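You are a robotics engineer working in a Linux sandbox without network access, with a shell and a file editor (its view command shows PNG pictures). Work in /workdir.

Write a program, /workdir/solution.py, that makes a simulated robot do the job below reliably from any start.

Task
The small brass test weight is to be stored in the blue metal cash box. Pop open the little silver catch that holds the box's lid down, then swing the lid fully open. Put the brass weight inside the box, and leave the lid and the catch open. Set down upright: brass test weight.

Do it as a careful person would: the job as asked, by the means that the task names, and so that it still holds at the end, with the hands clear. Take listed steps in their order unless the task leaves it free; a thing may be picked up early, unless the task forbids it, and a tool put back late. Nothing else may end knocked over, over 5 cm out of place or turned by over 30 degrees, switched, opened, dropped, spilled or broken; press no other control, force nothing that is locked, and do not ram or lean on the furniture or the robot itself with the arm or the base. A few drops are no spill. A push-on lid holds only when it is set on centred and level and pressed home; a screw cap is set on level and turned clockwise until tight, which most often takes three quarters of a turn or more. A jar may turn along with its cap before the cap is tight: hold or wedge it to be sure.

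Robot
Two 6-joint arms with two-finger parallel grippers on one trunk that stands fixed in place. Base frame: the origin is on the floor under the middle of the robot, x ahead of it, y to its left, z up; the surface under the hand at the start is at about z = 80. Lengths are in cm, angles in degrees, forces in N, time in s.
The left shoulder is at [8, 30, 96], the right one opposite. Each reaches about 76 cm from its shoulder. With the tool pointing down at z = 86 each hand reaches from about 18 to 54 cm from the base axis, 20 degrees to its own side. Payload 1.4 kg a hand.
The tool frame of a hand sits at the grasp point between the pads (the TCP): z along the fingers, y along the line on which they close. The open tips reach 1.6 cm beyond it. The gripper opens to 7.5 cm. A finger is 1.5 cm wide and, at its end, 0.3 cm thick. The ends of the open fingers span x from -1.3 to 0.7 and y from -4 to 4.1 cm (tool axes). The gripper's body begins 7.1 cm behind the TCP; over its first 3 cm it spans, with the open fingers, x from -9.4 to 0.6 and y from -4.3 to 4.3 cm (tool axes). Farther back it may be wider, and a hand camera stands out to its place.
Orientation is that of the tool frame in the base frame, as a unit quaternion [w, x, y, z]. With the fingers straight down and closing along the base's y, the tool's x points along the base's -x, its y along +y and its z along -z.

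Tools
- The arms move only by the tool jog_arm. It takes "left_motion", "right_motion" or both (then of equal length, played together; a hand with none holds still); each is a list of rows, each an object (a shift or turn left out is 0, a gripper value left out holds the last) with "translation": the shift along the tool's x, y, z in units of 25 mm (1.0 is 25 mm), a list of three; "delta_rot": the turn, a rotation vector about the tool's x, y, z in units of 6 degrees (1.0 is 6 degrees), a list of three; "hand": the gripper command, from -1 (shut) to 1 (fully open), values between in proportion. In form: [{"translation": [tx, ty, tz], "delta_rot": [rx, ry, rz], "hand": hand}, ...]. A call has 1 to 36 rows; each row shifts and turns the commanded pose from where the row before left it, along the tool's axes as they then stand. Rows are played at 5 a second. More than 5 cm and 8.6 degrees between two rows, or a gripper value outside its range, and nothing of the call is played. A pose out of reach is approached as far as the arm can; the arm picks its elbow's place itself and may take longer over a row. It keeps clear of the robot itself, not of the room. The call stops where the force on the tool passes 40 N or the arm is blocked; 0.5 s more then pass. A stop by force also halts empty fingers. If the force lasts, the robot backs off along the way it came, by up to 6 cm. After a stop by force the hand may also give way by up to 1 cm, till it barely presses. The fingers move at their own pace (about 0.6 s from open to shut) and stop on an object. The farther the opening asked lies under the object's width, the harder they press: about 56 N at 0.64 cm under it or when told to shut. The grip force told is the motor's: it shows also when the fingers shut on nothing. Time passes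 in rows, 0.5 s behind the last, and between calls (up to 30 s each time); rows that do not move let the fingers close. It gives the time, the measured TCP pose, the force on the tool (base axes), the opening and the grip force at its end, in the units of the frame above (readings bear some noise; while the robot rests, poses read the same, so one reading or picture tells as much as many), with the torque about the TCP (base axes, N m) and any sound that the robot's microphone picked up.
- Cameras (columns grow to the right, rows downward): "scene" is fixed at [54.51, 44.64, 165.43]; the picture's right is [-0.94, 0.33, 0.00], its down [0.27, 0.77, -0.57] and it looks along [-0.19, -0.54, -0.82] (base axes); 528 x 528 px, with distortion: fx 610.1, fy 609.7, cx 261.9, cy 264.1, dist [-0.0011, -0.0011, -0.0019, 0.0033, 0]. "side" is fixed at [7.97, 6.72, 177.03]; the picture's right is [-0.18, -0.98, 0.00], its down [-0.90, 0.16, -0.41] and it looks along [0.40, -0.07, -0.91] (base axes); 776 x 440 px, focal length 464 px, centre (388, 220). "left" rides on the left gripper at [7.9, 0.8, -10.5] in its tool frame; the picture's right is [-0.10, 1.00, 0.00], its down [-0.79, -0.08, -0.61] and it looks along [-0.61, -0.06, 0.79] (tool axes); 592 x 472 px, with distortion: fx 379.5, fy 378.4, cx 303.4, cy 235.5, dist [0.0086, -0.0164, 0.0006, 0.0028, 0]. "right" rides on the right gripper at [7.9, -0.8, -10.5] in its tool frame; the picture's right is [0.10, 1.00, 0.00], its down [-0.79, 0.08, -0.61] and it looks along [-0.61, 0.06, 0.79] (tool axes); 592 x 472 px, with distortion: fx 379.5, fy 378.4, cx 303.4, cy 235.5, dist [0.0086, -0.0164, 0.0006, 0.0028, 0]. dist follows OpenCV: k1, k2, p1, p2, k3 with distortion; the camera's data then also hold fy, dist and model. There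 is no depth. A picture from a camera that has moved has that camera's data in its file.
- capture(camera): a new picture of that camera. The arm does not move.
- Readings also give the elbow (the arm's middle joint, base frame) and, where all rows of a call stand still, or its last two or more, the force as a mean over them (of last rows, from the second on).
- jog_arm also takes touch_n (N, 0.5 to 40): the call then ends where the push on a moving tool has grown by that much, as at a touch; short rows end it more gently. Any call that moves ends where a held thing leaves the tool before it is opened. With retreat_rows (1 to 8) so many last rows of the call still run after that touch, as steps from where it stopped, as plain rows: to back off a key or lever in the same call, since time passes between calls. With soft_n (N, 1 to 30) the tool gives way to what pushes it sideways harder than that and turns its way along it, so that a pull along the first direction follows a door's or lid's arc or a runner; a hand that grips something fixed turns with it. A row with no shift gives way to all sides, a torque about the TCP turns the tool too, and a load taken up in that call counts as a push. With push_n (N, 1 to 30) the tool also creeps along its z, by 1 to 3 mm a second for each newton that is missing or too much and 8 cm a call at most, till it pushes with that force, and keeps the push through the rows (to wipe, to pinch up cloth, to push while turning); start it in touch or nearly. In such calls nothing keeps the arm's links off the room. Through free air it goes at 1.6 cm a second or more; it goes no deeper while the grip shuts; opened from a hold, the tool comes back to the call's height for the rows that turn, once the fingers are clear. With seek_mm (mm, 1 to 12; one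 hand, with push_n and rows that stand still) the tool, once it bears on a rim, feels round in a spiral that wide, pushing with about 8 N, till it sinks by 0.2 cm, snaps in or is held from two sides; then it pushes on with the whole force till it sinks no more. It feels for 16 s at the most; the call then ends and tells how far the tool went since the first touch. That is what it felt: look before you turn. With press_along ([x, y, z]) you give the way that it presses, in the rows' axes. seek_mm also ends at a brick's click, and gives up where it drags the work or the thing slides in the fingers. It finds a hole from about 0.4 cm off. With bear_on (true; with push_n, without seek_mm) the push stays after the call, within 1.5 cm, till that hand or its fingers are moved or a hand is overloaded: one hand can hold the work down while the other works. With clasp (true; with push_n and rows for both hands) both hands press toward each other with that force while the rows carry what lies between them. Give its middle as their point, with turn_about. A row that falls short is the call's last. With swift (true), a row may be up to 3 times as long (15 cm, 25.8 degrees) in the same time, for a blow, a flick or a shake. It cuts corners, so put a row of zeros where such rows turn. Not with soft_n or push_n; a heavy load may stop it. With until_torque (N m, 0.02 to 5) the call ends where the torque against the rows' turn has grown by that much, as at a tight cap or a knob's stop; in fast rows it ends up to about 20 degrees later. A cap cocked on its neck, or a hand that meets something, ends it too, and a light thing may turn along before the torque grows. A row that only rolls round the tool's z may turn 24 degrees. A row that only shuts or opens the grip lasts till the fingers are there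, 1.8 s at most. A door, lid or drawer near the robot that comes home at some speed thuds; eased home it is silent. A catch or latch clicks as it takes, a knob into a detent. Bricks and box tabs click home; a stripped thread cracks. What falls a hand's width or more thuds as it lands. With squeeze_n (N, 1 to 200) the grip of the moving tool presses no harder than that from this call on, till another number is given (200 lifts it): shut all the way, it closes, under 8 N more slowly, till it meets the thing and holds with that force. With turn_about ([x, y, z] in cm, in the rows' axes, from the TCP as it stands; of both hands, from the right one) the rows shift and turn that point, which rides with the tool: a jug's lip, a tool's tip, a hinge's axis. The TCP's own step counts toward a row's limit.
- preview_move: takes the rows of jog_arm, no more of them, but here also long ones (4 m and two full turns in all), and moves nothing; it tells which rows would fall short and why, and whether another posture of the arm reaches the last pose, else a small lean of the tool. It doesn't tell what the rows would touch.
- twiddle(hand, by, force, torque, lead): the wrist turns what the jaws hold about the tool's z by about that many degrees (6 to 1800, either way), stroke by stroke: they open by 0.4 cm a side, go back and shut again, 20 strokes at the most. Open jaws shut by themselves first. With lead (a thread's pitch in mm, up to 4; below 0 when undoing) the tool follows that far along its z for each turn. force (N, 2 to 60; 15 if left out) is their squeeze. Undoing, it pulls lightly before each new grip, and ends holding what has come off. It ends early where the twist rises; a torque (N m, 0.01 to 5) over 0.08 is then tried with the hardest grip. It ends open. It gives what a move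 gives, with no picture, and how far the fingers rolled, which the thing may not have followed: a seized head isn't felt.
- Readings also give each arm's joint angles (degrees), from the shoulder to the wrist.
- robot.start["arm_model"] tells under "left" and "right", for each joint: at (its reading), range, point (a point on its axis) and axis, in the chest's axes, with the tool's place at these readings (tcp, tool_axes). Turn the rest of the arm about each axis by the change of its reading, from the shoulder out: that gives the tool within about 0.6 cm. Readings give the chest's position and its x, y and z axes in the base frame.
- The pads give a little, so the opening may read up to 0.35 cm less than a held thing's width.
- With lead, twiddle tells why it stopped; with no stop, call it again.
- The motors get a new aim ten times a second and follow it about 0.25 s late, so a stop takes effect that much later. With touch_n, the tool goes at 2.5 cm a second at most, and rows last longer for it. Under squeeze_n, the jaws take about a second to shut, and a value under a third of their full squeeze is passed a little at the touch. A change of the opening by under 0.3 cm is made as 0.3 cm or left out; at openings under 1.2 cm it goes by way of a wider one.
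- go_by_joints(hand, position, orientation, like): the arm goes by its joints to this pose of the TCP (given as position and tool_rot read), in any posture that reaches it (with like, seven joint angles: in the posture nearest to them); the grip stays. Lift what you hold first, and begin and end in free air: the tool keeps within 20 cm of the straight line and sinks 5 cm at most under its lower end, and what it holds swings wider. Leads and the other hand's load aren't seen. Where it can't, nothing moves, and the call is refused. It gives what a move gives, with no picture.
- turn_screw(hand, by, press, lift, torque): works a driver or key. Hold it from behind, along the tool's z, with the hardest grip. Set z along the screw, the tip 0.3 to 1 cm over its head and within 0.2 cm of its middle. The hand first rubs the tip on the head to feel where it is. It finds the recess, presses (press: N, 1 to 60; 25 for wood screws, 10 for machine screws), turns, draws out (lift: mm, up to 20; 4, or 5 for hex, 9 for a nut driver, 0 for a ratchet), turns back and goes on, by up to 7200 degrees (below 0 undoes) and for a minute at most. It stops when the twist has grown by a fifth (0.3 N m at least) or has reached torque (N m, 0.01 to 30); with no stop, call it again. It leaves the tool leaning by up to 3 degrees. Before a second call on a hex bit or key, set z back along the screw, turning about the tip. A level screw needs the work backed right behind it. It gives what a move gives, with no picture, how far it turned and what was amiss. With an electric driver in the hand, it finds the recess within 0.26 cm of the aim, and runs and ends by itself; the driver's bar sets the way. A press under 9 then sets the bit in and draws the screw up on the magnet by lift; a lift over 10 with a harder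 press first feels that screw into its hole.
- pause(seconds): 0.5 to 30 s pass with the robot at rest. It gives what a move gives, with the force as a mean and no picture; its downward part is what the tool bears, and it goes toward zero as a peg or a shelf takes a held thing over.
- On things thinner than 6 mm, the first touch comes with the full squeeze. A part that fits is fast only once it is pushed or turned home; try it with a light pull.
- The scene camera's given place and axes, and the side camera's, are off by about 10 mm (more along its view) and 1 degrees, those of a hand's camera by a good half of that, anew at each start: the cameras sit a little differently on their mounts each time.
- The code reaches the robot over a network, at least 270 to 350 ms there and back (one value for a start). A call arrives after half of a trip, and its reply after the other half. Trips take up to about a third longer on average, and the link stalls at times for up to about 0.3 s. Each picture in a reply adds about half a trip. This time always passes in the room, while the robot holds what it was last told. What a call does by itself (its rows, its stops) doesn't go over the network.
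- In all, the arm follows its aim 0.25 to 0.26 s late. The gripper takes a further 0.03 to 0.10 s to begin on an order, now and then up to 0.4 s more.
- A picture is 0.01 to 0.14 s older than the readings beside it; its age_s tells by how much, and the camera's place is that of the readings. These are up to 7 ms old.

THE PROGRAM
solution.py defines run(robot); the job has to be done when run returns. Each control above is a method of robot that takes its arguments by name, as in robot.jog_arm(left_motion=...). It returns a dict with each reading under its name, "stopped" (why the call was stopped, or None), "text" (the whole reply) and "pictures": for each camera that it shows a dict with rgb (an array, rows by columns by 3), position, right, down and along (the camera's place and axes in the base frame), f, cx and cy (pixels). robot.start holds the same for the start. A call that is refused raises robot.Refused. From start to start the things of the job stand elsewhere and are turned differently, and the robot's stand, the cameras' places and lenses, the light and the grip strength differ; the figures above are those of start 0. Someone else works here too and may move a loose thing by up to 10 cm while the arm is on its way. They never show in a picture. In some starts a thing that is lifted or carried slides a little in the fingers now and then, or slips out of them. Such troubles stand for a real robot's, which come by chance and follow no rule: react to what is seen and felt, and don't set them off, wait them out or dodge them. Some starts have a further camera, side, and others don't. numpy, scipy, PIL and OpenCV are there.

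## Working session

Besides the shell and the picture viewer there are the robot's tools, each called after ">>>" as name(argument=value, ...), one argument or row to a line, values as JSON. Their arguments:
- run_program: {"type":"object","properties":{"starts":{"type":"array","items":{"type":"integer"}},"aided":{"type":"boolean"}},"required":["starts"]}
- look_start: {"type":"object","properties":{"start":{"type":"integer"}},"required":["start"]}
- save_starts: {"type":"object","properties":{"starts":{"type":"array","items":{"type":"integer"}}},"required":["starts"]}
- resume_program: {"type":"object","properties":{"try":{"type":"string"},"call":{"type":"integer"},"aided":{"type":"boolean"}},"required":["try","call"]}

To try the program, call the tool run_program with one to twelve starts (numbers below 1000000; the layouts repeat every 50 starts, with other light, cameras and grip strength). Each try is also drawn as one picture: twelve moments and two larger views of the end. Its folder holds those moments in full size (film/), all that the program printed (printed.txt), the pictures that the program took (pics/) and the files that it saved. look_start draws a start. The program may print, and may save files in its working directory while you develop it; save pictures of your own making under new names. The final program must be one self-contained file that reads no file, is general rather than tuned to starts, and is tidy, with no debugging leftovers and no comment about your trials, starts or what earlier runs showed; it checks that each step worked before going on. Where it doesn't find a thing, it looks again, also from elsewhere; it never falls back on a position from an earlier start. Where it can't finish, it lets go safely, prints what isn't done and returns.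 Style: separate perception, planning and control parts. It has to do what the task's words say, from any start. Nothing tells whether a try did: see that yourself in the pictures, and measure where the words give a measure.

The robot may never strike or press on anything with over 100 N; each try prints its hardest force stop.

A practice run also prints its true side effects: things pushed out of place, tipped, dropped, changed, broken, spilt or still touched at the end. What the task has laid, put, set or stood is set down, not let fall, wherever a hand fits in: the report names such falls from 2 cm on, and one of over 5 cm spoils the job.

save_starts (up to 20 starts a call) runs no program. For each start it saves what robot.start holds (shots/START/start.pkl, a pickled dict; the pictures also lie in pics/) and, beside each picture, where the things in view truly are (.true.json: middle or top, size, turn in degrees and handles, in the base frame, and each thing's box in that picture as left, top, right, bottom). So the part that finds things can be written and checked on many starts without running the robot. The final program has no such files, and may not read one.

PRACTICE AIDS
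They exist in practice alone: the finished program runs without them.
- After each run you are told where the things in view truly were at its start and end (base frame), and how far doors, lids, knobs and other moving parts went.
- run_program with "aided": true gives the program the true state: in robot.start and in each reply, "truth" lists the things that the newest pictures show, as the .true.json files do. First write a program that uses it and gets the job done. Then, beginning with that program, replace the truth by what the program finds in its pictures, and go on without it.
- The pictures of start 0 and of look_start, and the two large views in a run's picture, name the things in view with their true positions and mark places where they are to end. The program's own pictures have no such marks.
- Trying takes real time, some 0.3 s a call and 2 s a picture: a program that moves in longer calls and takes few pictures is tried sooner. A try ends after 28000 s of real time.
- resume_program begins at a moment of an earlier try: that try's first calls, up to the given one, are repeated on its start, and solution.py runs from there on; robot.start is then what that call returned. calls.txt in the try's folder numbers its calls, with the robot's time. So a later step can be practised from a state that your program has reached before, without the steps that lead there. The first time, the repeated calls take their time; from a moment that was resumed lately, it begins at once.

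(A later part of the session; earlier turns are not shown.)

```bash
cd /workdir; sed -n 350,358p src/a_geometry.py; sed -n 1,385p src/b_perception.py
```

```text
        return q, np.minimum(room, 8.0 * (self.upper + fore - span))

    def spheres(self, q, width):
        """Centres (..., n, 3) and radii (n) that cover the arm; the fingers' points come first."""
        upper, fore, wrist, tool = self.frames(q)
        parts = ((tool, finger_points(width)), (tool, HAND_SPHERES), (wrist, WRIST_SPHERES),
                 (fore, FOREARM_SPHERES), (upper, UPPER_ARM_SPHERES))
        return (np.concatenate([apply(T, s[:, :3]) for T, s in parts], -2),
                np.concatenate([s[:, 3] for _, s in parts]))


# ======================================================================================
# Perception
# ======================================================================================

TABLE = 80.0
# One finger's outline as its hand camera sees it, from the pad's plane: back edge, then slanted edge.
FINGER_OUTLINE = (np.array([(0.65, 2.38, -6.68), (0.68, 2.34, -4.94), (0.67, 0.75, -1.11), (0.70, 0.26, 1.55)]),
                  np.array([(0.68, 0.0, 1.55), (-0.40, 0.0, 1.55), (-1.70, 0.02, 0.21), (-5.76, 0.31, -4.19)]))


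def camera_pose(picture):
    axes = np.stack([picture["right"], picture["down"], picture["along"]], 1)
    return pose(Rotation.from_matrix(axes).as_matrix(), picture["position"])


class View:
    """A picture with its camera, and the joints of the arm that carries it.

    Points are given in the camera's frame unless a pose comes with them.
    """

    def __init__(self, picture, name, joints=None):
        self.name, self.joints, self.rgb, self.frame = name, joints, np.asarray(picture["rgb"]), camera_pose(picture)
        self.focal = np.array([picture["f"], picture.get("fy", picture["f"])], float)
        self.centre = np.array([picture["cx"], picture["cy"]], float)
        self.distortion = np.array(picture.get("dist", np.zeros(5)), float)
        self.size = np.array(self.rgb.shape[1::-1])
        self.colour = np.log(cv2.GaussianBlur(self.rgb.astype(np.float32), (0, 0), 0.8) + 16.0)
        self.blue = self.colour[..., 2] - 0.7 * self.colour[..., 0] - 0.3 * self.colour[..., 1]
        self.free = np.ones(self.rgb.shape[:2], np.uint8)

    def project(self, points, T=None):
        points = points if T is None else apply(T, points)
        depth = points[..., 2:]
        x, y = np.moveaxis(np.clip(points[..., :2] / np.maximum(depth, 0.5), -20, 20), -1, 0)
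        k1, k2, p1, p2, k3 = self.distortion
        r = np.minimum(x * x + y * y, 1.5)
        gain = 1 + r * (k1 + r * (k2 + r * k3))
        near = r < 1.5
        bent = np.stack([x * gain + near * (2 * p1 * x * y + p2 * (r + 2 * x * x)),
                         y * gain + near * (p1 * (r + 2 * y * y) + 2 * p2 * x * y)], -1)
        return bent * self.focal + self.centre

    def rays(self, pixels):
        """Directions in the camera's frame."""
        matrix = np.array([[self.focal[0], 0, self.centre[0]], [0, self.focal[1], self.centre[1]], [0, 0, 1]])
        flat = cv2.undistortPoints(np.asarray(pixels, float).reshape(-1, 1, 2), matrix, self.distortion)[:, 0]
        return unit(np.c_[flat, np.ones(len(flat))]).reshape(np.shape(pixels)[:-1] + (3,))

    def nearest(self, image, pixels):
        index = np.clip(np.rint(pixels), 0, self.size - 1).astype(np.intp)
        return image[index[..., 1], index[..., 0]]

    def shows(self, pixels):
        inside = ((pixels > 2) & (pixels < self.size - 3)).all(-1)
        return inside & (self.nearest(self.free, pixels) > 0)

    def smooth(self, pixels):
        where = [pixels[..., 1], pixels[..., 0]]
        return np.stack([map_coordinates(self.colour[..., c], where, order=1, mode="nearest") for c in range(3)], -1)

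    def fill(self, image, points, value):
        """Paints the convex outline of some points."""
        hull = cv2.convexHull(np.rint(self.project(points) * 16).astype(np.int32))
        cv2.fillConvexPoly(image, hull, value, shift=4)

    def cover_spheres(self, centres, radii):
        for centre, radius in zip(centres, radii):
            if centre[2] > radius + 1.0:
                pixel = self.project(centre)
                cv2.circle(self.free, tuple(int(v) for v in pixel), int(radius * self.focal[0] / centre[2]) + 1, 0, -1)

    def cover_brass(self):
        self.free &= 1 - cv2.dilate(cv2.morphologyEx((brass_map(self) > 0.5).astype(np.uint8), cv2.MORPH_OPEN,
                                                     np.ones((5, 5), np.uint8)), np.ones((11, 11), np.uint8))

    def cover_hand(self, mount, width):
        """Masks the gripper that carries this camera."""
        back = inverse(mount)
        for sign in (-1, 1):
            sections = [[(x, sign * (width / 2 + y), z) for x in (slant, FINGER_BACK) for y in (-0.1, thick)]
                        for z, slant, thick in FINGER]
            for near, far in zip(sections, sections[1:]):
                self.fill(self.free, apply(back, near + far), 0)
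        self.fill(self.free, apply(back, grid((-9.4, 0.9), (-max(4.4, width / 2 + 2.4), max(4.4, width / 2 + 2.4)),
                                              (-10.0, -6.8))), 0)
        self.free = cv2.erode(self.free, np.ones((9, 9), np.uint8))


class Outline:
    """Sample points on the edges of a model, each with its edge's direction and a step into the part."""

    def __init__(self, points, along, inward, rim):
        self.points, self.along, self.inward, self.rim = points, along, inward, rim

    def __len__(self):
        return len(self.points)

    def pick(self, chosen):
        return Outline(self.points[chosen], self.along[chosen], self.inward[chosen], self.rim[chosen])

    def plus(self, other):
        return Outline(np.r_[self.points, other.points], np.r_[self.along, other.along],
                       np.r_[self.inward, other.inward], np.r_[self.rim, other.rim])

    def in_picture(self, view, T):
        """Pixels of the points, and unit normals that point out of the part."""
        pixels = view.project(self.points, T)
        along = unit(view.project(self.points + 0.05 * self.along, T) - pixels)
        normals = along[..., ::-1] * (-1, 1)
        inward = view.project(self.points + 0.05 * self.inward, T) - pixels
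        return pixels, np.where((normals * inward).sum(-1, keepdims=True) > 0, -normals, normals)


def block_outline(blocks, eye, spacing, hiders=()):
    """The edges of blocks that an eye sees; `rim` marks those with nothing of the blocks behind them."""
    found = [np.zeros((0, 10))]
    for block in blocks:
        local, R = at(inverse(block.frame), eye) - block.middle, block.frame[:3, :3]
        for a, sb, sc in itertools.product(range(3), (-1, 1), (-1, 1)):
            b, c = (a + 1) % 3, (a + 2) % 3
            facing = int(local[b] * sb > block.half[b]) + int(local[c] * sc > block.half[c])
            count = round(2 * block.half[a] / spacing)
            if facing and count:
                points = np.zeros((count, 3))
                points[:, a] = ((np.arange(count) + 0.5) / count * 2 - 1) * block.half[a]
                points[:, b], points[:, c] = sb * block.half[b], sc * block.half[c]
                inward = -sb * R[:, b] - sc * R[:, c]
                found.append(np.c_[apply(block.frame, points + block.middle), np.tile(R[:, a], (count, 1)),
                                   np.tile(inward, (count, 1)), np.full(count, facing == 1)])
    table = np.concatenate(found)
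    outline = Outline(table[:, :3], table[:, 3:6], table[:, 6:9], table[:, 9] > 0)
    hidden = np.zeros(len(outline), bool)
    beyond = eye + 3.0 * (outline.points - 0.1 * outline.inward - eye)
    for block in tuple(blocks) + tuple(hiders):
        hidden |= block.grown(-0.03).hides(eye, outline.points)
    for block in blocks:
        outline.rim &= ~block.hides(eye, beyond)
    return outline.pick(~hidden)


def find_edges(view, pixels, normals, reach):
    """The strongest colour step within `reach` pixels along each normal: its offset and its size."""
    steps = np.arange(-reach - 1.0, reach + 1.01, 0.5)
    profile = view.smooth(pixels[:, None] + steps[:, None] * normals[:, None])
    size = norm(profile[:, 4:] - profile[:, :-4])
    best = np.clip((size * (1 - 0.35 * (steps[2:-2] / reach) ** 2)).argmax(1), 1, size.shape[1] - 2)
    before, peak, after = (size[np.arange(len(best)), best + k] for k in (-1, 0, 1))
    fraction = np.clip((before - after) / np.minimum(before + after - 2 * peak, -1e-6) / 2, -1, 1)
    return steps[2:-2][best] + 0.5 * fraction, np.where(peak >= np.maximum(before, after) * 0.9, peak, 0.0)


def align(view, outline, place, x, spread, reaches=(5, 3, 2, 2)):
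    """Fits the numbers x, of which `place` makes the outline's pose, to the picture's edges.

    The prior of x is 0 with the given spread. Returns x, its covariance, and how surely each
    point of the outline lies on an edge.
    """
    x = np.array(x, float)
    for reach in reaches:
        pixels, normals = outline.in_picture(view, place(x))
        offsets, sizes = find_edges(view, pixels, normals, reach)
        trust = view.shows(pixels) * np.clip((sizes - 0.04) / 0.12, 0, 1)
        targets = pixels + offsets[:, None] * normals
        for _ in range(3):
            tried = view.project(outline.points, place(x + np.r_[[np.zeros(len(x))], 1e-3 * np.eye(len(x))]))
            errors = ((tried - targets) * normals).sum(-1)
            slopes = (errors[1:] - errors[0]) / 1e-3
            weights = trust / (1 + (errors[0] / (0.35 * reach)) ** 2) / 10.0
            information = (slopes * weights) @ slopes.T + np.diag(1.0 / spread ** 2)
            x -= np.linalg.solve(information, slopes @ (weights * errors[0]) + x / spread ** 2)
    return x, np.linalg.inv(information), trust * (np.abs(errors[0]) < 1.3)


def calibrate_mount(views, mount, width):
    """Where a hand camera truly sits, from the fingers in its pictures. Returns the pose and its support."""
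    rows = []
    for sign, (edge, inward) in itertools.product((-1, 1), zip(FINGER_OUTLINE, (-Y, Y))):
        for a, b in zip(edge, edge[1:]):
            count = max(4, round(3.5 * norm(b - a)))
            for share in (np.arange(count) + 0.5) / count:
                if (a + share * (b - a))[2] > -5.6:
                    row = np.array([a + share * (b - a) + width / 2 * Y, unit(b - a), inward])
                    rows.append(row * (1, sign, 1))
    points, along, inward = np.moveaxis(np.array(rows), 1, 0)
    outline = Outline(points, along, inward, np.ones(len(points), bool))

    def place(x):
        return inverse(nudge(mount, x, mount[:3, 3]))

    shifts = np.c_[grid(*[np.arange(-2.1, 2.11, 0.15)] * 3), np.zeros((29 ** 3, 3))]
    sparse = outline.pick(slice(None, None, 3))
    best = (mount, 0.0)
    for view in views:
        normals = 4.0 * sparse.in_picture(view, inverse(mount))[1]
        pixels = view.project(sparse.points, place(shifts))
        light = view.colour[..., 2]
        step = view.nearest(light, pixels + normals) - view.nearest(light, pixels - normals)
        x = shifts[np.clip(step, -0.3, 0.5).sum(-1).argmax()]
        x, _, on_edge = align(view, outline, place, x, np.array([0.6] * 3 + [0.4] * 3), (7, 5, 3, 2, 2))
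        if on_edge.mean() > best[1]:
            best = (inverse(place(x)), on_edge.mean())
    return best


def box_blocks(lid):
    """The box's big parts at a lid angle."""
    return (SHUT_BOX,) if lid < 1.0 else (BODY, LID.moved(lid_frame(lid)))


def solid_parts(lid):
    """The parts of the box that hide things."""
    return box_blocks(lid) if lid < 1.0 else WALLS + box_blocks(lid)[1:]


def box_fittings(lid, catch=None):
    """The box's small silver parts; the catch is among them where its angle is known."""
    parts = [block.moved(lid_frame(lid)) for block in (TAB, PIN)]
    return tuple(parts + ([] if catch is None else [block.moved(catch_frame(catch)) for block in CATCH]))


def edge_steps(view, outline, T, gap):
    """For poses T and the outline's points: the colour step across it, the gain in blue, and whether it is in view."""
    pixels, normals = outline.in_picture(view, T)
    inner, outer = pixels - gap * normals, pixels + gap * normals
    step = np.clip(norm(view.nearest(view.colour, inner) - view.nearest(view.colour, outer)) / 0.4, 0, 1)
    bluer = np.clip((view.nearest(view.blue, inner) - view.nearest(view.blue, outer)) / 0.2, -0.5, 1)
    return step, bluer, view.shows(inner) & view.shows(outer)


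def box_contrast(view, outline, T, gap):
    """How well the poses T put the box's outline between blue and less blue, and its creases on steps."""
    step, bluer, shown = edge_steps(view, outline, T, gap)
    return np.where(shown, np.where(outline.rim, 0.75 * bluer + 0.25 * step, 0.5 * step), 0.25).mean(-1)


def fitting_contrast(view, outline, T, gap):
    """How well the poses T put the outline of silver parts on colour steps."""
    step, _, shown = edge_steps(view, outline, T, gap)
    return np.where(shown, step, 0.4).sum(-1) / max(len(outline), 12)


def edge_support(view, outline, T, reach=1.5):
    """The share of an outline's points in view that lie on an edge, and how many are in view."""
    pixels, normals = outline.in_picture(view, T)
    shown = view.shows(pixels)
    if not shown.any():
        return 0.0, 0
    _, sizes = find_edges(view, pixels[shown], normals[shown], reach)
    return float(np.clip((sizes - 0.05) / 0.25, 0, 1).mean()), int(shown.sum())


def lid_agreement(view, relative, lid):
    """Above 0 where the creases inside the box show if its lid is open, and do not show if it is shut."""
    rows = []
    for a, b in itertools.combinations(INSIDE.corners(), 2):
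        if (a != b).sum() == 1 and min(a[2], b[2]) == FLOOR:
            rows += [(point, unit(b - a), INSIDE.middle - a) for point in np.linspace(a, b, round(2 * norm(b - a)))]
    creases, eye = Outline(*np.moveaxis(np.array(rows), 1, 0), None), inverse(relative)[:3, 3]
    pixels, normals = creases.in_picture(view, relative)
    opening = Block((-10.8, -6.8, 7.7), (10.8, 6.8, 7.9))
    cover = LID.moved(lid_frame(lid)) if lid > 0 else TAB
    shown = view.shows(pixels) & opening.hides(eye, creases.points) & ~cover.grown(0.5).hides(eye, creases.points)
    if not shown.any():
        return 0.0
    a, b, c, d = (view.smooth(pixels[shown] + step * normals[shown]).mean(-1) for step in (-7.5, -2.5, 2.5, 7.5))
    hollow = np.clip(np.abs(c - b - (d - c + b - a) / 2) / 0.1, 0, 1).mean()
    return (hollow - 0.4) * min(1.0, shown.sum() / 50) * (1 if lid > 0 else -1)


def distinct(candidates, scores, count, apart):
    """The best candidates that differ by more than `apart` in some number."""
    kept = []
    for index in np.argsort(-scores)[:3000]:
        if all((np.abs(candidates[index] - other) > apart).any() for other in kept):
            kept.append(candidates[index])
            if len(kept) == count:
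                break
    return np.array(kept)


class BoxFit:
    """A pose of the box in a camera's frame, and the change of the camera's pose that gives it.

    `quality` rates the pose; `merit` also rates the lid's angle that was assumed.
    """

    def __init__(self, relative, change, covariance, support, contrast, detail):
        self.relative, self.change, self.covariance = relative, change, covariance
        self.support, self.contrast, self.detail = support, contrast, detail
        self.quality = self.merit = support + contrast + detail
        self.surprise = 0.0

    def is_good(self):
        return (self.support > 0.5 and self.contrast > 0.2 and self.detail > 0.35
                and self.quality > 1.4 + 0.1 * max(self.surprise - 3.0, 0.0))


def fit_box(view, camera, covariance, lid, fittings=()):
    """Finds the box in a picture, from a guess of the camera's pose in the box's frame and its covariance."""
    root, blocks = np.linalg.cholesky(covariance), box_blocks(lid)

    def place(x):
        return inverse(nudge(camera, x @ root.T, BODY.middle))

    def outlines_at(x, spacing):
        eye = inverse(place(x))[:3, 3]
        return block_outline(blocks, eye, spacing, fittings), block_outline(fittings, eye, spacing / 3, blocks)

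    random = np.random.default_rng(1)
    big, small = outlines_at(np.zeros(6), 2.4)
    scale = view.focal[0] / max(norm(camera[:3, 3]), 15.0)
    crowd = random.normal(size=(3000, 6)) * 1.4
    for gap, width in ((1.0, 0.35), (0.7, 0.2), (0.45, 0.12), (0.3, 0.07), (0.2, 0.04)):
        poses = place(crowd)
        scores = (box_contrast(view, big, poses, max(2.0, gap * scale)) - 0.003 * (crowd ** 2).sum(-1)
                  + 0.4 * fitting_contrast(view, small, poses, max(1.5, 0.3 * gap * scale)))
        parents = crowd[np.argsort(-scores)[:int(200 * gap)]]
        crowd = parents[random.integers(len(parents), size=1200)] + random.normal(size=(1200, 6)) * width
    fits = []
    for x in np.r_[distinct(parents, -np.arange(len(parents)), 4, 0.25), [np.zeros(6)]]:
        big, small = outlines_at(x, 0.6)
        x, spread, on_edge = align(view, big.plus(small.pick(small.rim)), place, x, np.ones(6), (8, 5, 3, 2, 2))
        shown = view.shows(view.project(big.points, place(x))).sum()
        detail, count = edge_support(view, small, place(x))
        fits.append(BoxFit(place(x), root @ x, root @ spread @ root.T,
                           on_edge[:len(big)].sum() / max(shown, 0.25 * len(big)), box_contrast(view, big, place(x), 3.0),
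                           (detail * count + 0.55 * 20) / (count + 20)))
    fit = max(fits, key=lambda fit: fit.quality)
    fit.merit += lid_agreement(view, fit.relative, lid)
    return fit


def search_box(view, camera, lid):
    """Looks all over the counter for the box. Returns its pose there, and the fit."""
    places = grid(np.arange(20.0, 95.0, 1.5), np.arange(-55.0, 55.0, 1.5), (TABLE,))
    back = inverse(camera)
    core = view.project(places[:, None] + grid((-4, 0, 4), (-4, 0, 4), (6,)), back)
    blue = np.where(view.shows(core), view.nearest(view.blue, core), 0.0).mean(-1)
    places = places[np.argsort(-blue)[:500]]
    guesses, scores = [], []
    for yaw in np.arange(0.0, 180.0 if lid < 1.0 else 360.0, 6.0):
        boxes = pose(turn(Z, yaw), places)
        outline = block_outline(box_blocks(lid), at(inverse(boxes[0]), camera[:3, 3]), 3.0)
        guesses.append(np.c_[places, np.full(len(places), yaw)])
        scores.append(box_contrast(view, outline, back @ boxes, 1.2 * view.focal[0] / norm(camera[:3, 3] - places[0])))
    covariance = np.diag([1.6, 1.6, 1.2, 1.0, 1.0, 5.0]) ** 2
    fits = [fit_box(view, inverse(pose(turn(Z, guess[3]), guess[:3])) @ camera, covariance, lid)
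            for guess in distinct(np.concatenate(guesses), np.concatenate(scores), 4, np.array([3, 3, 1, 15]))]
    fit = max(fits, key=lambda fit: fit.quality)
    box = camera @ fit.relative
    return pose(turn(Z, heading(box)), (box[0, 3], box[1, 3], TABLE)), fit


def facing_evidence(view, relative):
    """Above 0 where the tab and the catch show on the side that the pose calls the front."""
    votes = []
    for T in (relative, relative @ pose(turn(Z, 180.0))):
        parts = [edge_support(view, block_outline(blocks, inverse(T)[:3, 3], 0.25, (SHUT_BOX,)), T)
                 for blocks in ((TAB,), (HOOK_BAR, WING))]
        votes.append(sum((share - 0.35) * min(1.0, count / 25) for share, count in parts))
    return votes[0] - votes[1]


LID_ANGLES = (LID_OPEN, 100.0, 95.0, 89.0, 80.0, 68.0, 55.0, 42.0, 28.0, 14.0, 0.0)
CATCH_ANGLES = np.arange(0.0, CATCH_OPEN + 1, 2.0)


def catch_evidence(view, relative, lid):
    """How well the picture agrees with each of CATCH_ANGLES."""
    eye = inverse(relative)[:3, 3]
    others = box_blocks(lid) + box_fittings(lid)
    known = view.project(block_outline(others, eye, 0.04).points, relative)
    taken = np.ones(view.free.shape, np.uint8)
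    taken[tuple(np.clip(np.rint(known), 0, view.size - 1).astype(int).T[::-1])] = 0
    taken = cv2.distanceTransform(taken, cv2.DIST_L2, 3) < 2.5
    shifts = grid(*[np.arange(-3.0, 3.1, 1.0)] * 2)
    evidence = []
    for angle in CATCH_ANGLES:
        outline = block_outline([block.moved(catch_frame(angle)) for block in (HOOK_ARM, HOOK_BAR, WING)], eye, 0.12,
                                others + (HUB.moved(catch_frame(angle)),))
        pixels, normals = outline.in_picture(view, relative)
        counts = view.shows(pixels) & ~view.nearest(taken, pixels)
```

```bash
cd /workdir; cat src/c_planning.py src/d_catch.py
```

```text
# ======================================================================================
# Planning
# ======================================================================================

CHEST = Block((-12, -42, 70), (14, 42, 88))
DOWN = np.diag([-1.0, 1.0, -1.0])
HOPELESS = -1000.0


def attitude(numbers):
    """Tool rotations from a tilt away from straight down (two numbers) and a roll."""
    numbers = np.asarray(numbers, float)
    return rotation(numbers[..., :3] * (1, 1, 0)) @ DOWN @ turn(Z, numbers[..., 2])


def reward(slack, plenty):
    """0 for plenty of slack, -1 for none, and steeply less where slack is missing."""
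    share = np.minimum(np.asarray(slack, float) / plenty, 1.0)
    return np.where(share > 0, -(1 - share) ** 2, -1 + 20 * share)


def best_of(plans):
    return max((plan for plan in plans if plan), key=lambda plan: plan.score, default=None)


def reachable_first(room, judge, limit=600, rank=None):
    """Scores from a costly judge, which only gets the indices of some candidates that are within reach."""
    scores = HOPELESS + room
    chosen = np.flatnonzero(room > 0)
    chosen = (chosen if rank is None else chosen[np.argsort(rank[chosen])])[:limit]
    if len(chosen):
        scores[chosen] = np.maximum(judge(chosen), HOPELESS / 2)
    return scores


class Space:
    """What an arm has to keep clear of: the counter, some blocks, and the other arm's spheres."""

    def __init__(self, blocks, spheres=None):
        self.blocks, self.spheres = tuple(blocks), spheres

    def plus(self, blocks):
        return Space(self.blocks + tuple(blocks), self.spheres)

    def distance(self, points, counter=True):
        gaps = points[..., 2] - TABLE if counter else np.inf
        for block in self.blocks + (CHEST,):
            gaps = np.minimum(gaps, block.distance(points))
        if self.spheres is not None:
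            centres, radii = self.spheres
            flat = points.reshape(-1, 3)
            near = np.flatnonzero(((flat > centres.min(0) - 14) & (flat < centres.max(0) + 14)).all(-1))
            apart = np.full(len(flat), 8.0)
            apart[near] = (cdist(flat[near], centres) - radii).min(-1, initial=8.0)
            gaps = np.minimum(gaps, apart.reshape(gaps.shape))
        return gaps

    def gaps(self, arm, q, width):
        """Clearance of the fingers, and of the rest of the arm."""
        centres, radii = arm.spheres(q, width)
        return split_gaps(self.distance(centres), radii)


def split_gaps(distances, radii):
    fingers = int((radii == 0).sum())
    return distances[..., :fingers].min(-1), (distances[..., fingers:] - radii[fingers:]).min(-1)


def box_obstacles(lid, catch):
    """The box's parts, with its thin walls made thicker toward the outside."""
    walls = tuple(Block(wall.low - 1.2 * (wall.high < 0) * (1, 1, 0), wall.high + 1.2 * (wall.low > 0) * (1, 1, 0))
                  for wall in WALLS)
    parts = [block.moved(catch_frame(catch)) for block in (HOOK_ARM, HOOK_BAR, WING)]
    if lid is not None:
        parts += [block.moved(lid_frame(lid)) for block in (LID, TAB)]
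    return tuple(parts) + (walls if lid is not None and lid > 60 else (BODY,))


def shop_blocks(edge, box):
    """Room for the shop's own things, behind the counter's edge: low ones first, nearer on the left, then tall ones."""
    behind = apply(box, BODY.corners())[:, 0].max()
    return [Block((edge + 31.0, box[1, 3] + 15.0, 70), (200, 150, 88)),
            Block((max(edge + 40.0, behind + 2.0), -150, 70), (200, 150, 87.5)),
            Block((max(edge + 45.0, behind + 6.0), -150, 70), (200, 150, 200))]


def stand_off(arm, T, space, width, distance=4.5):
    """The pose that is farthest in the open of those at a distance from T."""
    shifts = distance * unit(scatter(200, (-1, 1), (-1, 1), (-0.2, 1)))
    poses = shifted(T, shifts[:, None] * np.array([[0.15], [0.4], [0.7], [1.0]]))
    q, room = arm.solve(poses)
    gaps = np.minimum(*space.gaps(arm, q, width))
    return poses[(gaps[:, -1] + 3 * np.minimum(gaps.min(-1), 1.0) + np.minimum(room.min(-1), 3.0)).argmax(), -1]


def plan_route(arm, start, goal, space, width, load=None, margin=3.0):
    """Tool poses on a smooth, free way between two joint vectors, or None.

    `load` holds points on what is carried, in the tool's frame.
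    """
    def curve(bends, count):
        t = np.linspace(0, 1, count)[:, None]
        bends = bends.reshape(-1, 2, 1, 6)
        return start + t * (goal - start) + 4 * t * (1 - t) * ((1 - t) * bends[:, 0] + t * bends[:, 1])

    def clearance(q):
        gaps = np.minimum(*space.gaps(arm, q, width))
        if load is not None:
            gaps = np.minimum(gaps, space.distance(apply(arm.tool(q), load)).min(-1))
        return gaps

    first, last = clearance(np.array([start, goal]))

    def rate(bends, count):
        q = curve(bends, count)
        steps = norm(np.diff(arm.tool(q)[..., :3, 3], axis=-2)) + 0.05 * norm(np.diff(q, axis=-2))
        gone = np.c_[np.zeros(len(q)), np.cumsum(steps, -1)]
        need = np.minimum(margin, np.minimum(first + 0.25 * gone, last + 0.25 * (gone[:, -1:] - gone)))
        room = np.minimum(q - arm.limits[:, 0], arm.limits[:, 1] - q).min(-1)
        room = np.minimum(room, 0.3 * (q[..., 2] - arm.straight))
        room = room - np.minimum(2.0, np.minimum(room[:, :1], room[:, -1:]))
        return np.minimum(np.minimum(clearance(q) - need, room).min(-1), 0.0), gone[:, -1]

    def judge(bends):
        missing, length = rate(bends, 22)
        return 40 * missing - length

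    bends = np.zeros(12)
    if rate(bends, 60)[0][0] < -0.1:
        spread = np.tile([25.0, 35.0, 30.0, 35.0, 30.0, 20.0], 2)
        random = np.random.default_rng(2)
        seeds = (np.tile(random.normal(size=(300, 6)), 2) + 0.5 * random.normal(size=(300, 12))) * spread
        bends, _ = evolve(judge, seeds * random.uniform(0.2, 1.0, (300, 1)), 0.4 * spread, rounds=7, size=70)
    missing, length = rate(bends, 80)
    if missing[0] < -0.4 * margin:
        return None
    return arm.tool(curve(bends, max(2, math.ceil(length[0] / 0.7)))[0, 1:])


class Sight:
    """Points to look at, the best distance for it, and a function that rates places of the camera."""

    def __init__(self, points, distance, merit=lambda eyes: 0.0):
        self.points, self.distance, self.merit = points, distance, merit


def box_sight(box, lid, catch):
    """The whole box, and while it is shut its catch."""
    catch = apply(catch_frame(catch), [(0.5, -8.7, 8.8), (-1.2, -8.9, 8.8), (0, -10.4, 6.1), (0, -10.4, 3.5)])
    rim = np.r_[grid((-12, -6, 6, 12), (-8,), (8.2,)), grid((-12, 12), (-3, 8), (8.2,))]
    if lid < 1:
        return Sight(apply(box, np.r_[rim, [(0, 8, 8.2)], catch]), 24.0,
                     lambda eyes: 1.2 * catch_aspect(apply(inverse(box), eyes)))
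    top = apply(lid_frame(lid), grid((-12.2, 0, 12.2), (-8.2,), (7.8,)))
    return Sight(apply(box, np.r_[rim, top, catch[:2]]), 34.0)


def in_sight(lens, cameras, points, hiders):
    """For camera poses (n) and points (m): whether each shows, clear of the picture's edge and the fingers."""
    pixels = lens.project(points, inverse(cameras))
    seen = lens.shows(pixels) & ((pixels > 25) & (pixels < lens.size - 25)).all(-1)
    for block in hiders:
        seen &= ~block.hides(cameras[:, None, :3, 3], points)
    return seen


def plan_look(arm, lens, mount, sight, hiders, near, loyalty, space, width, margin=4.0):
    """Joints from which the hand camera has a good view of a sight, or None.

    Each degree by which the joints differ from `near` costs `loyalty`; seeing all points is worth 6.
    """
    points, distance, middle = sight.points, sight.distance, sight.points.mean(0)

    def cameras_of(numbers):
        R = attitude(numbers) @ mount[:3, :3]
        ray = unit(np.c_[numbers[:, 4:6], np.ones(len(numbers))])
        return holding(R, ray * numbers[:, 3:4], middle)

    def judge(numbers):
        cameras = cameras_of(numbers)
        q, room = arm.solve(cameras @ inverse(mount))
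        change = norm((q - near) * (1, 1, 1, 1, 1, 0.6))

        def score(chosen):
            seen = in_sight(lens, cameras[chosen], points, hiders).mean(-1)
            gaps = np.minimum(*space.gaps(arm, q[chosen], width))
            steep = np.minimum(unit(cameras[chosen, :3, 3] - middle)[:, 2], 0.6)
            return (6 * seen + reward(gaps - margin, 2.0) + 0.5 * reward(room[chosen] - 3, 10.0) + 1.5 * steep
                    - 4 * np.log(np.maximum(numbers[chosen, 3], 1) / distance) ** 2 - loyalty * change[chosen]
                    + sight.merit(cameras[chosen, :3, 3]))
        return reachable_first(room, score, rank=change * loyalty + np.arange(len(room)) % 7 / 3)

    seeds = scatter(20000, (-85, 85), (-95, 60), (-180, 180), (0.8 * distance, 1.6 * distance), (-0.4, 0.4), (-0.45, 0.1))
    numbers, _ = evolve(judge, seeds, np.array([12, 12, 20, 4, 0.12, 0.12]))
    q, room = arm.solve(cameras_of(numbers[None])[0] @ inverse(mount))
    return q if room > 1 and min(space.gaps(arm, q, width)) > margin - 1 else None


# ---- The catch ----

class CatchModel:
    """Tells how far fingers that move past the shut box turn its catch."""

    ANGLES = np.linspace(0.0, CATCH_OPEN, 31)
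    LOW, CELL, SHAPE = np.array([-5.0, -11.0, 2.6]), 0.1, np.array([72, 36, 66])
    LONGEST_JUMP = 4
    # Of each part, only this range of y counts: a finger that merely grazes a part slides off it.
    SURE_HOLD = ((-8.7, -8.4), (-8.7, -8.5), (-8.7, -8.4), (-10.2, -8.9))

    def __init__(self):
        cells = self.LOW + self.CELL * grid(*[np.arange(n) + 0.5 for n in self.SHAPE])
        self.blocked = np.zeros(len(cells), np.int32)
        for bit, angle in enumerate(self.ANGLES):
            for block, (front, back) in zip(CATCH, self.SURE_HOLD):
                core = (cells[:, 1] > front) & (cells[:, 1] < back)
                self.blocked[core & (block.moved(catch_frame(angle)).distance(cells) < 0)] |= 1 << bit
        self.blocked[np.minimum(SHUT_BOX.distance(cells), PIN.distance(cells)) < 0.04] = (1 << len(self.ANGLES)) - 1

    def push(self, angle, rotations, places):
        """The catch's angle after each of the places (..., steps, 3) of the TCP, and whether the tool gets there."""
        skin = np.rint(SKIN @ np.swapaxes(rotations, -1, -2) / self.CELL).astype(np.int32)
        places = np.floor((places - self.LOW) / self.CELL).astype(np.int32)
        index = np.full(places.shape[:-2], round(angle / self.ANGLES[1]))
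        going, angles, reached = np.ones(index.shape, bool), [], []
        for step in range(places.shape[-2]):
            cell = 0
            for axis, size in enumerate(self.SHAPE):
                cell = cell * int(size) + np.clip(skin[..., axis] + places[..., step, axis, None], 0, int(size) - 1)
            free = (~np.bitwise_or.reduce(self.blocked[cell], -1) & ((1 << len(self.ANGLES)) - 1)) >> index
            jump = np.log2(np.maximum(free & -free, 1)).astype(int)
            going = going & (free > 0) & (jump <= (self.LONGEST_JUMP if step else 0))
            index = index + jump * going
            angles.append(self.ANGLES[index])
            reached.append(going)
        return np.stack(angles, -1), np.stack(reached, -1)

    def follow(self, angle, poses):
        """The catch's angle after the tool has gone through some poses."""
        for T in np.concatenate([line(A, B, 0.15) for A, B in zip(poses, poses[1:])]):
            cells = np.clip((apply(T, SKIN) - self.LOW) / self.CELL, 0, self.SHAPE - 1).astype(int)
            blocked = self.blocked[np.ravel_multi_index(cells.T, self.SHAPE)]
            blocked = np.bitwise_or.reduce(blocked[blocked != (1 << len(self.ANGLES)) - 1])
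            index = round(angle / self.ANGLES[1])
            free = [k for k in range(index, len(self.ANGLES)) if not blocked >> k & 1] + [len(self.ANGLES) - 1]
            if free[0] - index <= self.LONGEST_JUMP:
                angle = self.ANGLES[free[0]]
        return angle


class Stroke:
    """A straight push of the shut fingers on the catch, in the box's frame."""

    def __init__(self, side, start, way, length, angle, score):
        self.side, self.start, self.way, self.length, self.angle, self.score = side, start, way, length, angle, score
        self.hover = shifted(start, -HOVER * way)


HOVER = 1.5
WOBBLES = 0.22 * np.r_[[np.zeros(3)], grid((-1, 1), (-1, 1), (-1, 1))]


def plan_stroke(model, arm, box, angle, space, now, failed=()):
    """The push that turns the catch farthest from this angle, even if the fingers are a little off.

    It keeps away from the strokes that have failed.
    """
    travel, goal = np.arange(-2.1, 4.0, 0.15), CATCH_OPEN if angle > 22 else 40.0

    def strokes(numbers):
        return holding(box[:3, :3].T @ attitude(numbers), TIP, numbers[:, 3:6]), unit(numbers[:, 6:])

    def outcome(T, way):
        places = T[:, None, None, :3, 3] + WOBBLES[:, None] + travel[:, None] * way[:, None, None]
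        angles, reached = model.push(angle, T[:, None, :3, :3], places)
        angles = np.minimum(angles, goal)
        useful = np.where(reached & (angles < angles[..., -1:]), travel + 0.15, travel[0]).max(-1)
        return angles, np.minimum(np.quantile(useful, 0.8, axis=1) + 0.2, travel[-1])

    def judge(numbers):
        T, way = strokes(numbers)
        room = np.minimum(*(arm.solve(box @ shifted(T, s * way))[1] for s in (travel[0] - HOVER, 1.0)))

        def score(chosen):
            angles, end = outcome(T[chosen], way[chosen])
            marks = np.stack([np.full(len(chosen), travel[0] - HOVER), end + 0.5], 1)
            q, ends = arm.solve(box @ shifted(T[chosen, None], marks[..., None] * way[chosen, None]))
            fingers, rest = space.gaps(arm, q, 0.0)
            effort = np.maximum(angles[..., 3:] - angles[..., :-3] - 11.0, 0).sum(-1).mean(-1) / 3
            spread = (angles.std(1) * np.gradient(angles.mean(1), axis=-1)).sum(-1) / (goal - angle + 5)
            gain = 0.6 * angles[..., -1].mean(-1) + 0.4 * angles[..., -1].min(-1) - goal
            alike = sum(np.exp(-(norm(rotation_vector(T[chosen, :3, :3] @ other.start[:3, :3].T)) / 30) ** 2)
                        for other in failed)
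            return ((gain - effort * (0.25 + 0.5 * norm(way[chosen, :2])) - spread) / 4 - 1.5 * alike
                    - 8 * np.maximum(way[chosen, 1] - 0.03, 0)
                    + 2 * reward(np.minimum(ends.min(-1), room[chosen]) - 2, 8.0)
                    + 2 * reward(rest.min(-1) - 0.7, 1.5) + 2 * reward(fingers[:, 0] - 0.5, 1.0)
                    - 0.006 * norm(q[:, 0] - now))
        return reachable_first(room - 2, score, 700)

    random = np.random.default_rng(0)
    turns = scatter(30000, (-75, 75), (-85, 45), (-180, 180))
    pointing = attitude(turns)[:, :, 2] @ box[:3, :3]
    turns, pointing = turns[pointing[:, 1] > -0.6], pointing[pointing[:, 1] > -0.6]
    results = []
    for spot in ((0.7, -8.6, 8.5), (0.4, -9.9, 6.0)):
        spots = at(catch_frame(angle), spot) + 0.35 * random.normal(size=turns.shape)
        slope = np.radians(random.uniform(0.7 * angle - 10, 25 + angle, len(turns)))
        ways = np.c_[-np.cos(slope), np.minimum(pointing[:, 1], 0) * np.sin(slope), -np.sin(slope)]
        seeds = np.c_[turns, spots, unit(ways) + 0.12 * random.normal(size=turns.shape)]
        results.append(evolve(judge, seeds, np.array([10, 10, 20] + [0.35] * 3 + [0.15] * 3), rounds=8, size=130))
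    numbers, score = max(results, key=lambda result: result[1])
    T, way = strokes(numbers[None])
    angles, end = outcome(T, way)
    return Stroke(arm.side, shifted(T[0], travel[0] * way[0]), way[0], end[0] - travel[0], angles[0, :, -1], score)
```

```bash
cd /workdir; cat src/e_lid.py
```

```text
# ---- The lid ----

PAD = np.array([(x, 0.0, z) for z in np.arange(TIP[2], -1.5, -0.15)
                for x in np.arange(FINGER_BACK, np.interp(-z, -FINGER[:, 0], FINGER[:, 1]) - 0.05, -0.15)])
PUSHERS = np.r_[SKIN[::3], finger_points(0.0)[:, :3]]


class Swing:
    """A way to move the lid, in the box's frame.

    The tool goes from `hover` to the start of the first leg, along the legs and on to `leave`. With an
    `opening`, it pinches the tab, which is then `held` wide; without, its shut fingers push.
    """

    def __init__(self, side, score, hover, legs, leave, opening=0.0, held=0.0):
        self.side, self.score, self.hover, self.legs, self.leave = side, score, hover, legs, leave
        self.opening, self.held = opening, held


def swing_gaps(arm, q, width, lids, space):
    """Clearance of the fingers from the lid at its poses and from all else, and of the rest of the arm from anything."""
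    centres, radii = arm.spheres(q, width)
    fingers, rest = split_gaps(space.distance(centres), radii)
    on_lid, beside_lid = split_gaps(LID.distance(apply(inverse(lids), centres)), radii)
    return on_lid, fingers, np.minimum(rest, beside_lid)


def plan_pinch(arm, box, motion, space, now):
    """The best way to move the lid by its tab: held by its faces, or by its ends, about which it can turn.

    `motion` gives the lid's poses in the box's frame for shares of the way.
    """
    def swings(numbers, spin, shares):
        by_ends = spin % 180 != 0
        R = turn(Z, spin) @ rotation(numbers[:, :3] * (1, 0, 1)) @ DOWN @ turn(Y, numbers[:, 1])
        heights = PAD @ R[:, 2].T
        heights -= heights.min(0)
        weights = np.clip((1.6 - heights) / 0.3, 0, 1)
        weights /= weights.sum(0)
        local = weights.T @ PAD
        spot = np.c_[TAB.middle[0] + np.clip(numbers[:, 3], -1.6, 1.6) * (not by_ends),
                     np.full(len(R), TAB.middle[1]), TAB.low[2] + 0.4 + (weights * heights).sum(0)]
        pivot = (numbers[:, 4:5] * shares + numbers[:, 5:6] * 4 * shares * (1 - shares)) * by_ends
        path = motion(shares) @ holding(turn(X, pivot) @ R[:, None], local[:, None], spot[:, None])
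        hover = motion(0.0) @ shifted(holding(R, local, spot), 3.0 * unit(Z - R[:, :, 2]))
        leave = shifted(path[:, -1], 3.5 * unit(0.5 * motion(1.0)[:3, 2] - path[:, -1, :3, 2]))
        return np.concatenate([hover[:, None], path, leave[:, None]], 1), pivot

    def judge_of(spin, held):
        shares = np.linspace(0, 1, 9)
        lids = box @ motion(np.r_[0, shares, 1])

        def judge(numbers):
            path, pivot = swings(numbers, spin, shares)
            q, room = arm.solve(box @ path)

            def score(chosen):
                on_lid, fingers, rest = swing_gaps(arm, q[chosen], held, lids, space)
                askew = norm(numbers[chosen][:, [0, 2]])
                return (2 * reward(room[chosen].min(-1) - 1.5, 8.0) + 2 * reward(rest.min(-1) - 0.7, 1.8)
                        + reward(np.minimum(on_lid, fingers).min(-1) + 0.05, 0.3) - (askew / 9) ** 2
                        - 0.008 * np.abs(np.diff(pivot[chosen])).sum(-1) - 0.001 * norm(q[chosen, 0] - now))
            return reachable_first(room.min(-1) - 1.5, score, 250)
        return judge

    best = None
    for spin, held, opening in ((0, 0.8, 3.4), (180, 0.8, 3.4), (90, 5.0, FULL_WIDTH), (270, 5.0, FULL_WIDTH)):
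        seeds = scatter(1500, (-5, 5), (-70, 70), (-5, 5), (-1.6, 1.6), (-10, 110), (-20, 20))
        numbers, score = evolve(judge_of(spin, held), seeds, np.array([3, 8, 3, 0.8, 12, 8]), size=70)
        if best is None or score > best.score:
            path = swings(numbers[None], spin, np.linspace(0, 1, 52))[0][0]
            best = Swing(arm.side, score, path[0], [path[1:-1]], path[-1], opening, held)
    return best


def swinging(lid):
    """The lid's motion from an angle to its stop."""
    return lambda shares: lid_frame(lid + (LID_OPEN - 0.5 - lid) * np.asarray(shares))


def sliding(move):
    """The shut lid's motion while the box slides to a pose in its present frame."""
    return lambda shares: blend(np.eye(4), move, shares)


def plan_tow(arm, box, move, lid, space, now):
    """The best way to slide the open box to a pose in its present frame, with a wall pinched from above."""
    places = [(x, -7.8, 0.0) for x in (-9, -7, 4, 6.5, 9)] + [(x, y, 90.0) for x in (-11.8, 11.8) for y in (-5, -2, 1)]
    choices = grid(np.arange(len(places)), (0.0, 180.0), np.arange(-50.0, 51.0, 10.0))
    x, y, across = np.array(places)[choices[:, 0].astype(int)].T
    R = turn(Z, across + choices[:, 1]) @ DOWN @ turn(Y, choices[:, 2])
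    start = holding(R, TIP, np.c_[x, y, np.full(len(x), BODY.high[2] - 2.2)])
    above = shifted(start, 4.5 * unit(Z - R[:, :, 2]))
    q, room = arm.solve(box @ np.stack([above, start, move @ start, move @ above], 1))
    on_lid, _, rest = swing_gaps(arm, q[:, :2], 3.4, box @ lid_frame(lid), space)
    scores = (2 * reward(room.min(-1) - 1.5, 8.0) + 2 * reward(np.minimum(on_lid, rest).min(-1) - 0.7, 1.8)
              - 0.005 * np.abs(choices[:, 2]) - 0.03 * np.hypot(x, y) - 0.001 * norm(q[:, 0] - now))
    best = scores.argmax()
    return Swing(arm.side, scores[best], above[best], [sliding(move)(np.linspace(0, 1, 20)) @ start[best]],
                 move @ above[best], 3.4, WALL)


def lid_resting_on(points):
    """The angle at which the lid rests on points (..., n, 3), and how far under it they reach."""
    y, z = HINGE[1] - points[..., 1], points[..., 2] - HINGE[2]
    radius = np.hypot(y, z)
    depth = np.minimum(HINGE[1] - LID.low[1] - radius, LID.high[0] - np.abs(points[..., 0]))
    angles = np.degrees(np.arctan2(z, y) + (HINGE[2] - LID.low[2]) / np.maximum(radius, 1.0))
    return np.where(depth > 0, angles, 0.0).max(-1), depth.max(-1)


def about_hinge(R, x, radius, polar):
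    """Tool poses with the fingertips at a radius and an angle about the hinge."""
    polar = np.radians(polar)
    x, y, z = np.broadcast_arrays(x, HINGE[1] - radius * np.cos(polar), HINGE[2] + radius * np.sin(polar))
    return holding(R, TIP, np.stack([x, y, z], -1))


def plan_prise(arm, box, catch, space, now):
    """The best way to swing the lid with the fingertips under its pin.

    They slip on under the lid itself only when it is steep: earlier, their friction would drag the box along.
    """
    catch_blocks = [block.moved(catch_frame(catch)) for block in CATCH]

    def swings(numbers, shares):
        R = box[:3, :3].T @ attitude(numbers)
        skin = (SKIN - TIP) @ np.swapaxes(R, -1, -2)
        tip = np.c_[numbers[:, 3], BODY.low[1] - 0.05 - skin[..., 1].max(-1), np.zeros(len(R))]
        skin = skin + tip[:, None]
        under = np.minimum(PIN.high[0] + 0.15 - np.abs(skin[..., 0]), skin[..., 1] - PIN.low[1] + 0.2)
        tip[:, 2] = PIN.low[2] - 0.45 - np.where(under > 0, skin[..., 2], 0.0).max(-1)
        first = np.degrees(np.arctan2(tip[:, 2:] - HINGE[2], HINGE[1] - tip[:, 1:2]))
        radius = (np.hypot(HINGE[1] - tip[:, 1:2], tip[:, 2:] - HINGE[2])
                  - np.interp(shares, (0.05, 0.4, 0.75), (0.0, 0.15, 1.0)) * numbers[:, 4:5])
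        spins = numbers[:, None, 5:8] * shares[:, None] + numbers[:, None, 8:11] * (4 * shares * (1 - shares))[:, None]
        R = rotation(spins) @ R[:, None]

        def poses(last):
            return about_hinge(R, tip[:, :1], radius, first + (last - first) * shares)

        path = poses(2 * LID_OPEN + 2.0 - lid_resting_on(apply(poses(LID_OPEN)[:, -1], PUSHERS))[0][:, None])
        hover = shifted(path[:, 0], -3.0 * Y)
        leave = shifted(path[:, -1], 3.5 * unit(-path[:, -1, :3, 2] - Y))
        return np.concatenate([hover[:, None], path, leave[:, None]], 1), skin

    shares = np.array([0.0, 0.1, 0.25, 0.4, 0.6, 0.75, 0.88, 1.0])

    def judge(numbers):
        path, skin = swings(numbers, shares)
        q, room = arm.solve(box @ path)

        def score(chosen):
            angles, depth = lid_resting_on(apply(path[chosen], PUSHERS))
            angles = np.maximum(angles, LID_OPEN * np.r_[0.0, shares, 1.0])
            _, fingers, rest = swing_gaps(arm, q[chosen], 0.0, box @ lid_frame(angles), space)
            near = apply(path[chosen, :2], SKIN)
            beside = np.min([block.distance(near) for block in catch_blocks], 0).min((-1, -2))
            overlap = np.min([np.minimum(0.9 - np.abs(skin[chosen, :, 0] + shift), skin[chosen, :, 1] - PIN.low[1]).max(-1)
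                              for shift in (-0.7, 0.7)], 0)
            slope = np.degrees(np.arcsin(-path[chosen, 1, 2, 2]))
            return (2 * reward(room[chosen].min(-1) - 1.5, 8.0) + 2 * reward(rest.min(-1) - 0.7, 1.8)
                    + reward(fingers[:, 3:].min(-1), 0.6) + 2 * reward(beside + 0.2, 0.7) + 2 * reward(overlap - 0.3, 0.55)
                    + 2 * reward(depth[:, 6:-1].min(-1) - 1.0, 1.0) - (np.maximum(slope - 5, 0) / 20) ** 2
                    - 0.004 * norm(numbers[chosen, 5:]) - 0.1 * numbers[chosen, 4] - 0.001 * norm(q[chosen, 0] - now))
        return reachable_first(room.min(-1) - 1.5, score, 400)

    turns = scatter(120000, (-100, 100), (-100, 100), (-180, 180))
    R = attitude(turns)
    turns = turns[(np.abs(R[:, 2, 2] + 0.25) < 0.3) & (R[:, :, 2] @ box[:3, 1] > -0.1) & (np.abs(R[:, 2, 1]) > 0.6)]
    turns = turns[arm.solve(holding(attitude(turns), TIP, at(box, (0, -8.5, 6.5))))[1] > 1.5][:1200]
    if not len(turns):
        return None
    seeds = np.c_[turns, scatter(len(turns), (-0.5, 0.8), (2, 3), *[(-25, 25)] * 3, *[(-4, 4)] * 3)]
    numbers, score = evolve(judge, seeds, np.array([6, 6, 10, 0.3, 0.3] + [10] * 3 + [5] * 3), rounds=12, size=110)
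    path = swings(numbers[None], np.linspace(0, 1, 55))[0][0]
    return Swing(arm.side, score, path[0], [path[1:7], path[6:-1]], path[-1])


def plan_shove(arm, box, lid, space, now):
    """The best way to push a partly open lid on to its stop with the shut fingers."""
    def swings(numbers, shares):
        R = rotation(numbers[:, None, 5:8] * shares[:, None]) @ (box[:3, :3].T @ attitude(numbers))[:, None]
        x, radius = numbers[:, 3:4], numbers[:, 4:5]
        wanted = polar = lid - 7.0 + (LID_OPEN + 8.5 - lid) * shares
        for _ in range(2):
            polar = polar + wanted - lid_resting_on(apply(about_hinge(R, x, radius, polar), PUSHERS))[0]
        path = about_hinge(R, x, radius, polar)
        hover, leave = (shifted(path[:, end], -2.0 * path[:, end, :3, 2] - 1.5 * lid_frame(angle)[:3, 2])
                        for end, angle in ((0, lid), (-1, LID_OPEN)))
        return np.concatenate([hover[:, None], path, leave[:, None]], 1)

    def judge(numbers):
        path = swings(numbers, np.linspace(0, 1, 4))
        q, room = arm.solve(box @ path)

        def score(chosen):
            angles, depth = lid_resting_on(apply(path[chosen], PUSHERS))
            angles[:, :2], angles[:, -1] = lid, LID_OPEN
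            on_lid, fingers, rest = swing_gaps(arm, q[chosen], 0.0, box @ lid_frame(angles), space)
            return (2 * reward(room[chosen].min(-1) - 1.5, 8.0) + 2 * reward(rest.min(-1) - 0.7, 1.8)
                    + reward(np.minimum(fingers.min(-1), on_lid[:, 0]) - 0.3, 1.2)
                    + 2 * reward(depth[:, 1:-1].min(-1) - 1.0, 1.2) - 0.03 * np.abs(numbers[chosen, 3])
                    - 0.08 * np.abs(numbers[chosen, 4] - 13.0) - 0.004 * norm(numbers[chosen, 5:])
                    - 0.001 * norm(q[chosen, 0] - now))
        return reachable_first(room.min(-1) - 1.5, score, 400)

    seeds = scatter(3000, (-90, 90), (-100, 40), (-180, 180), (-9, 9), (11, 14.5), *[(-10, 10)] * 3)
    numbers, score = evolve(judge, seeds, np.array([10, 10, 20, 2.5, 0.7, 8, 8, 8]), rounds=7, size=110)
    path = swings(numbers[None], np.linspace(0, 1, 25))[0]
    return Swing(arm.side, score, path[0], [path[1:-1]], path[-1])
```

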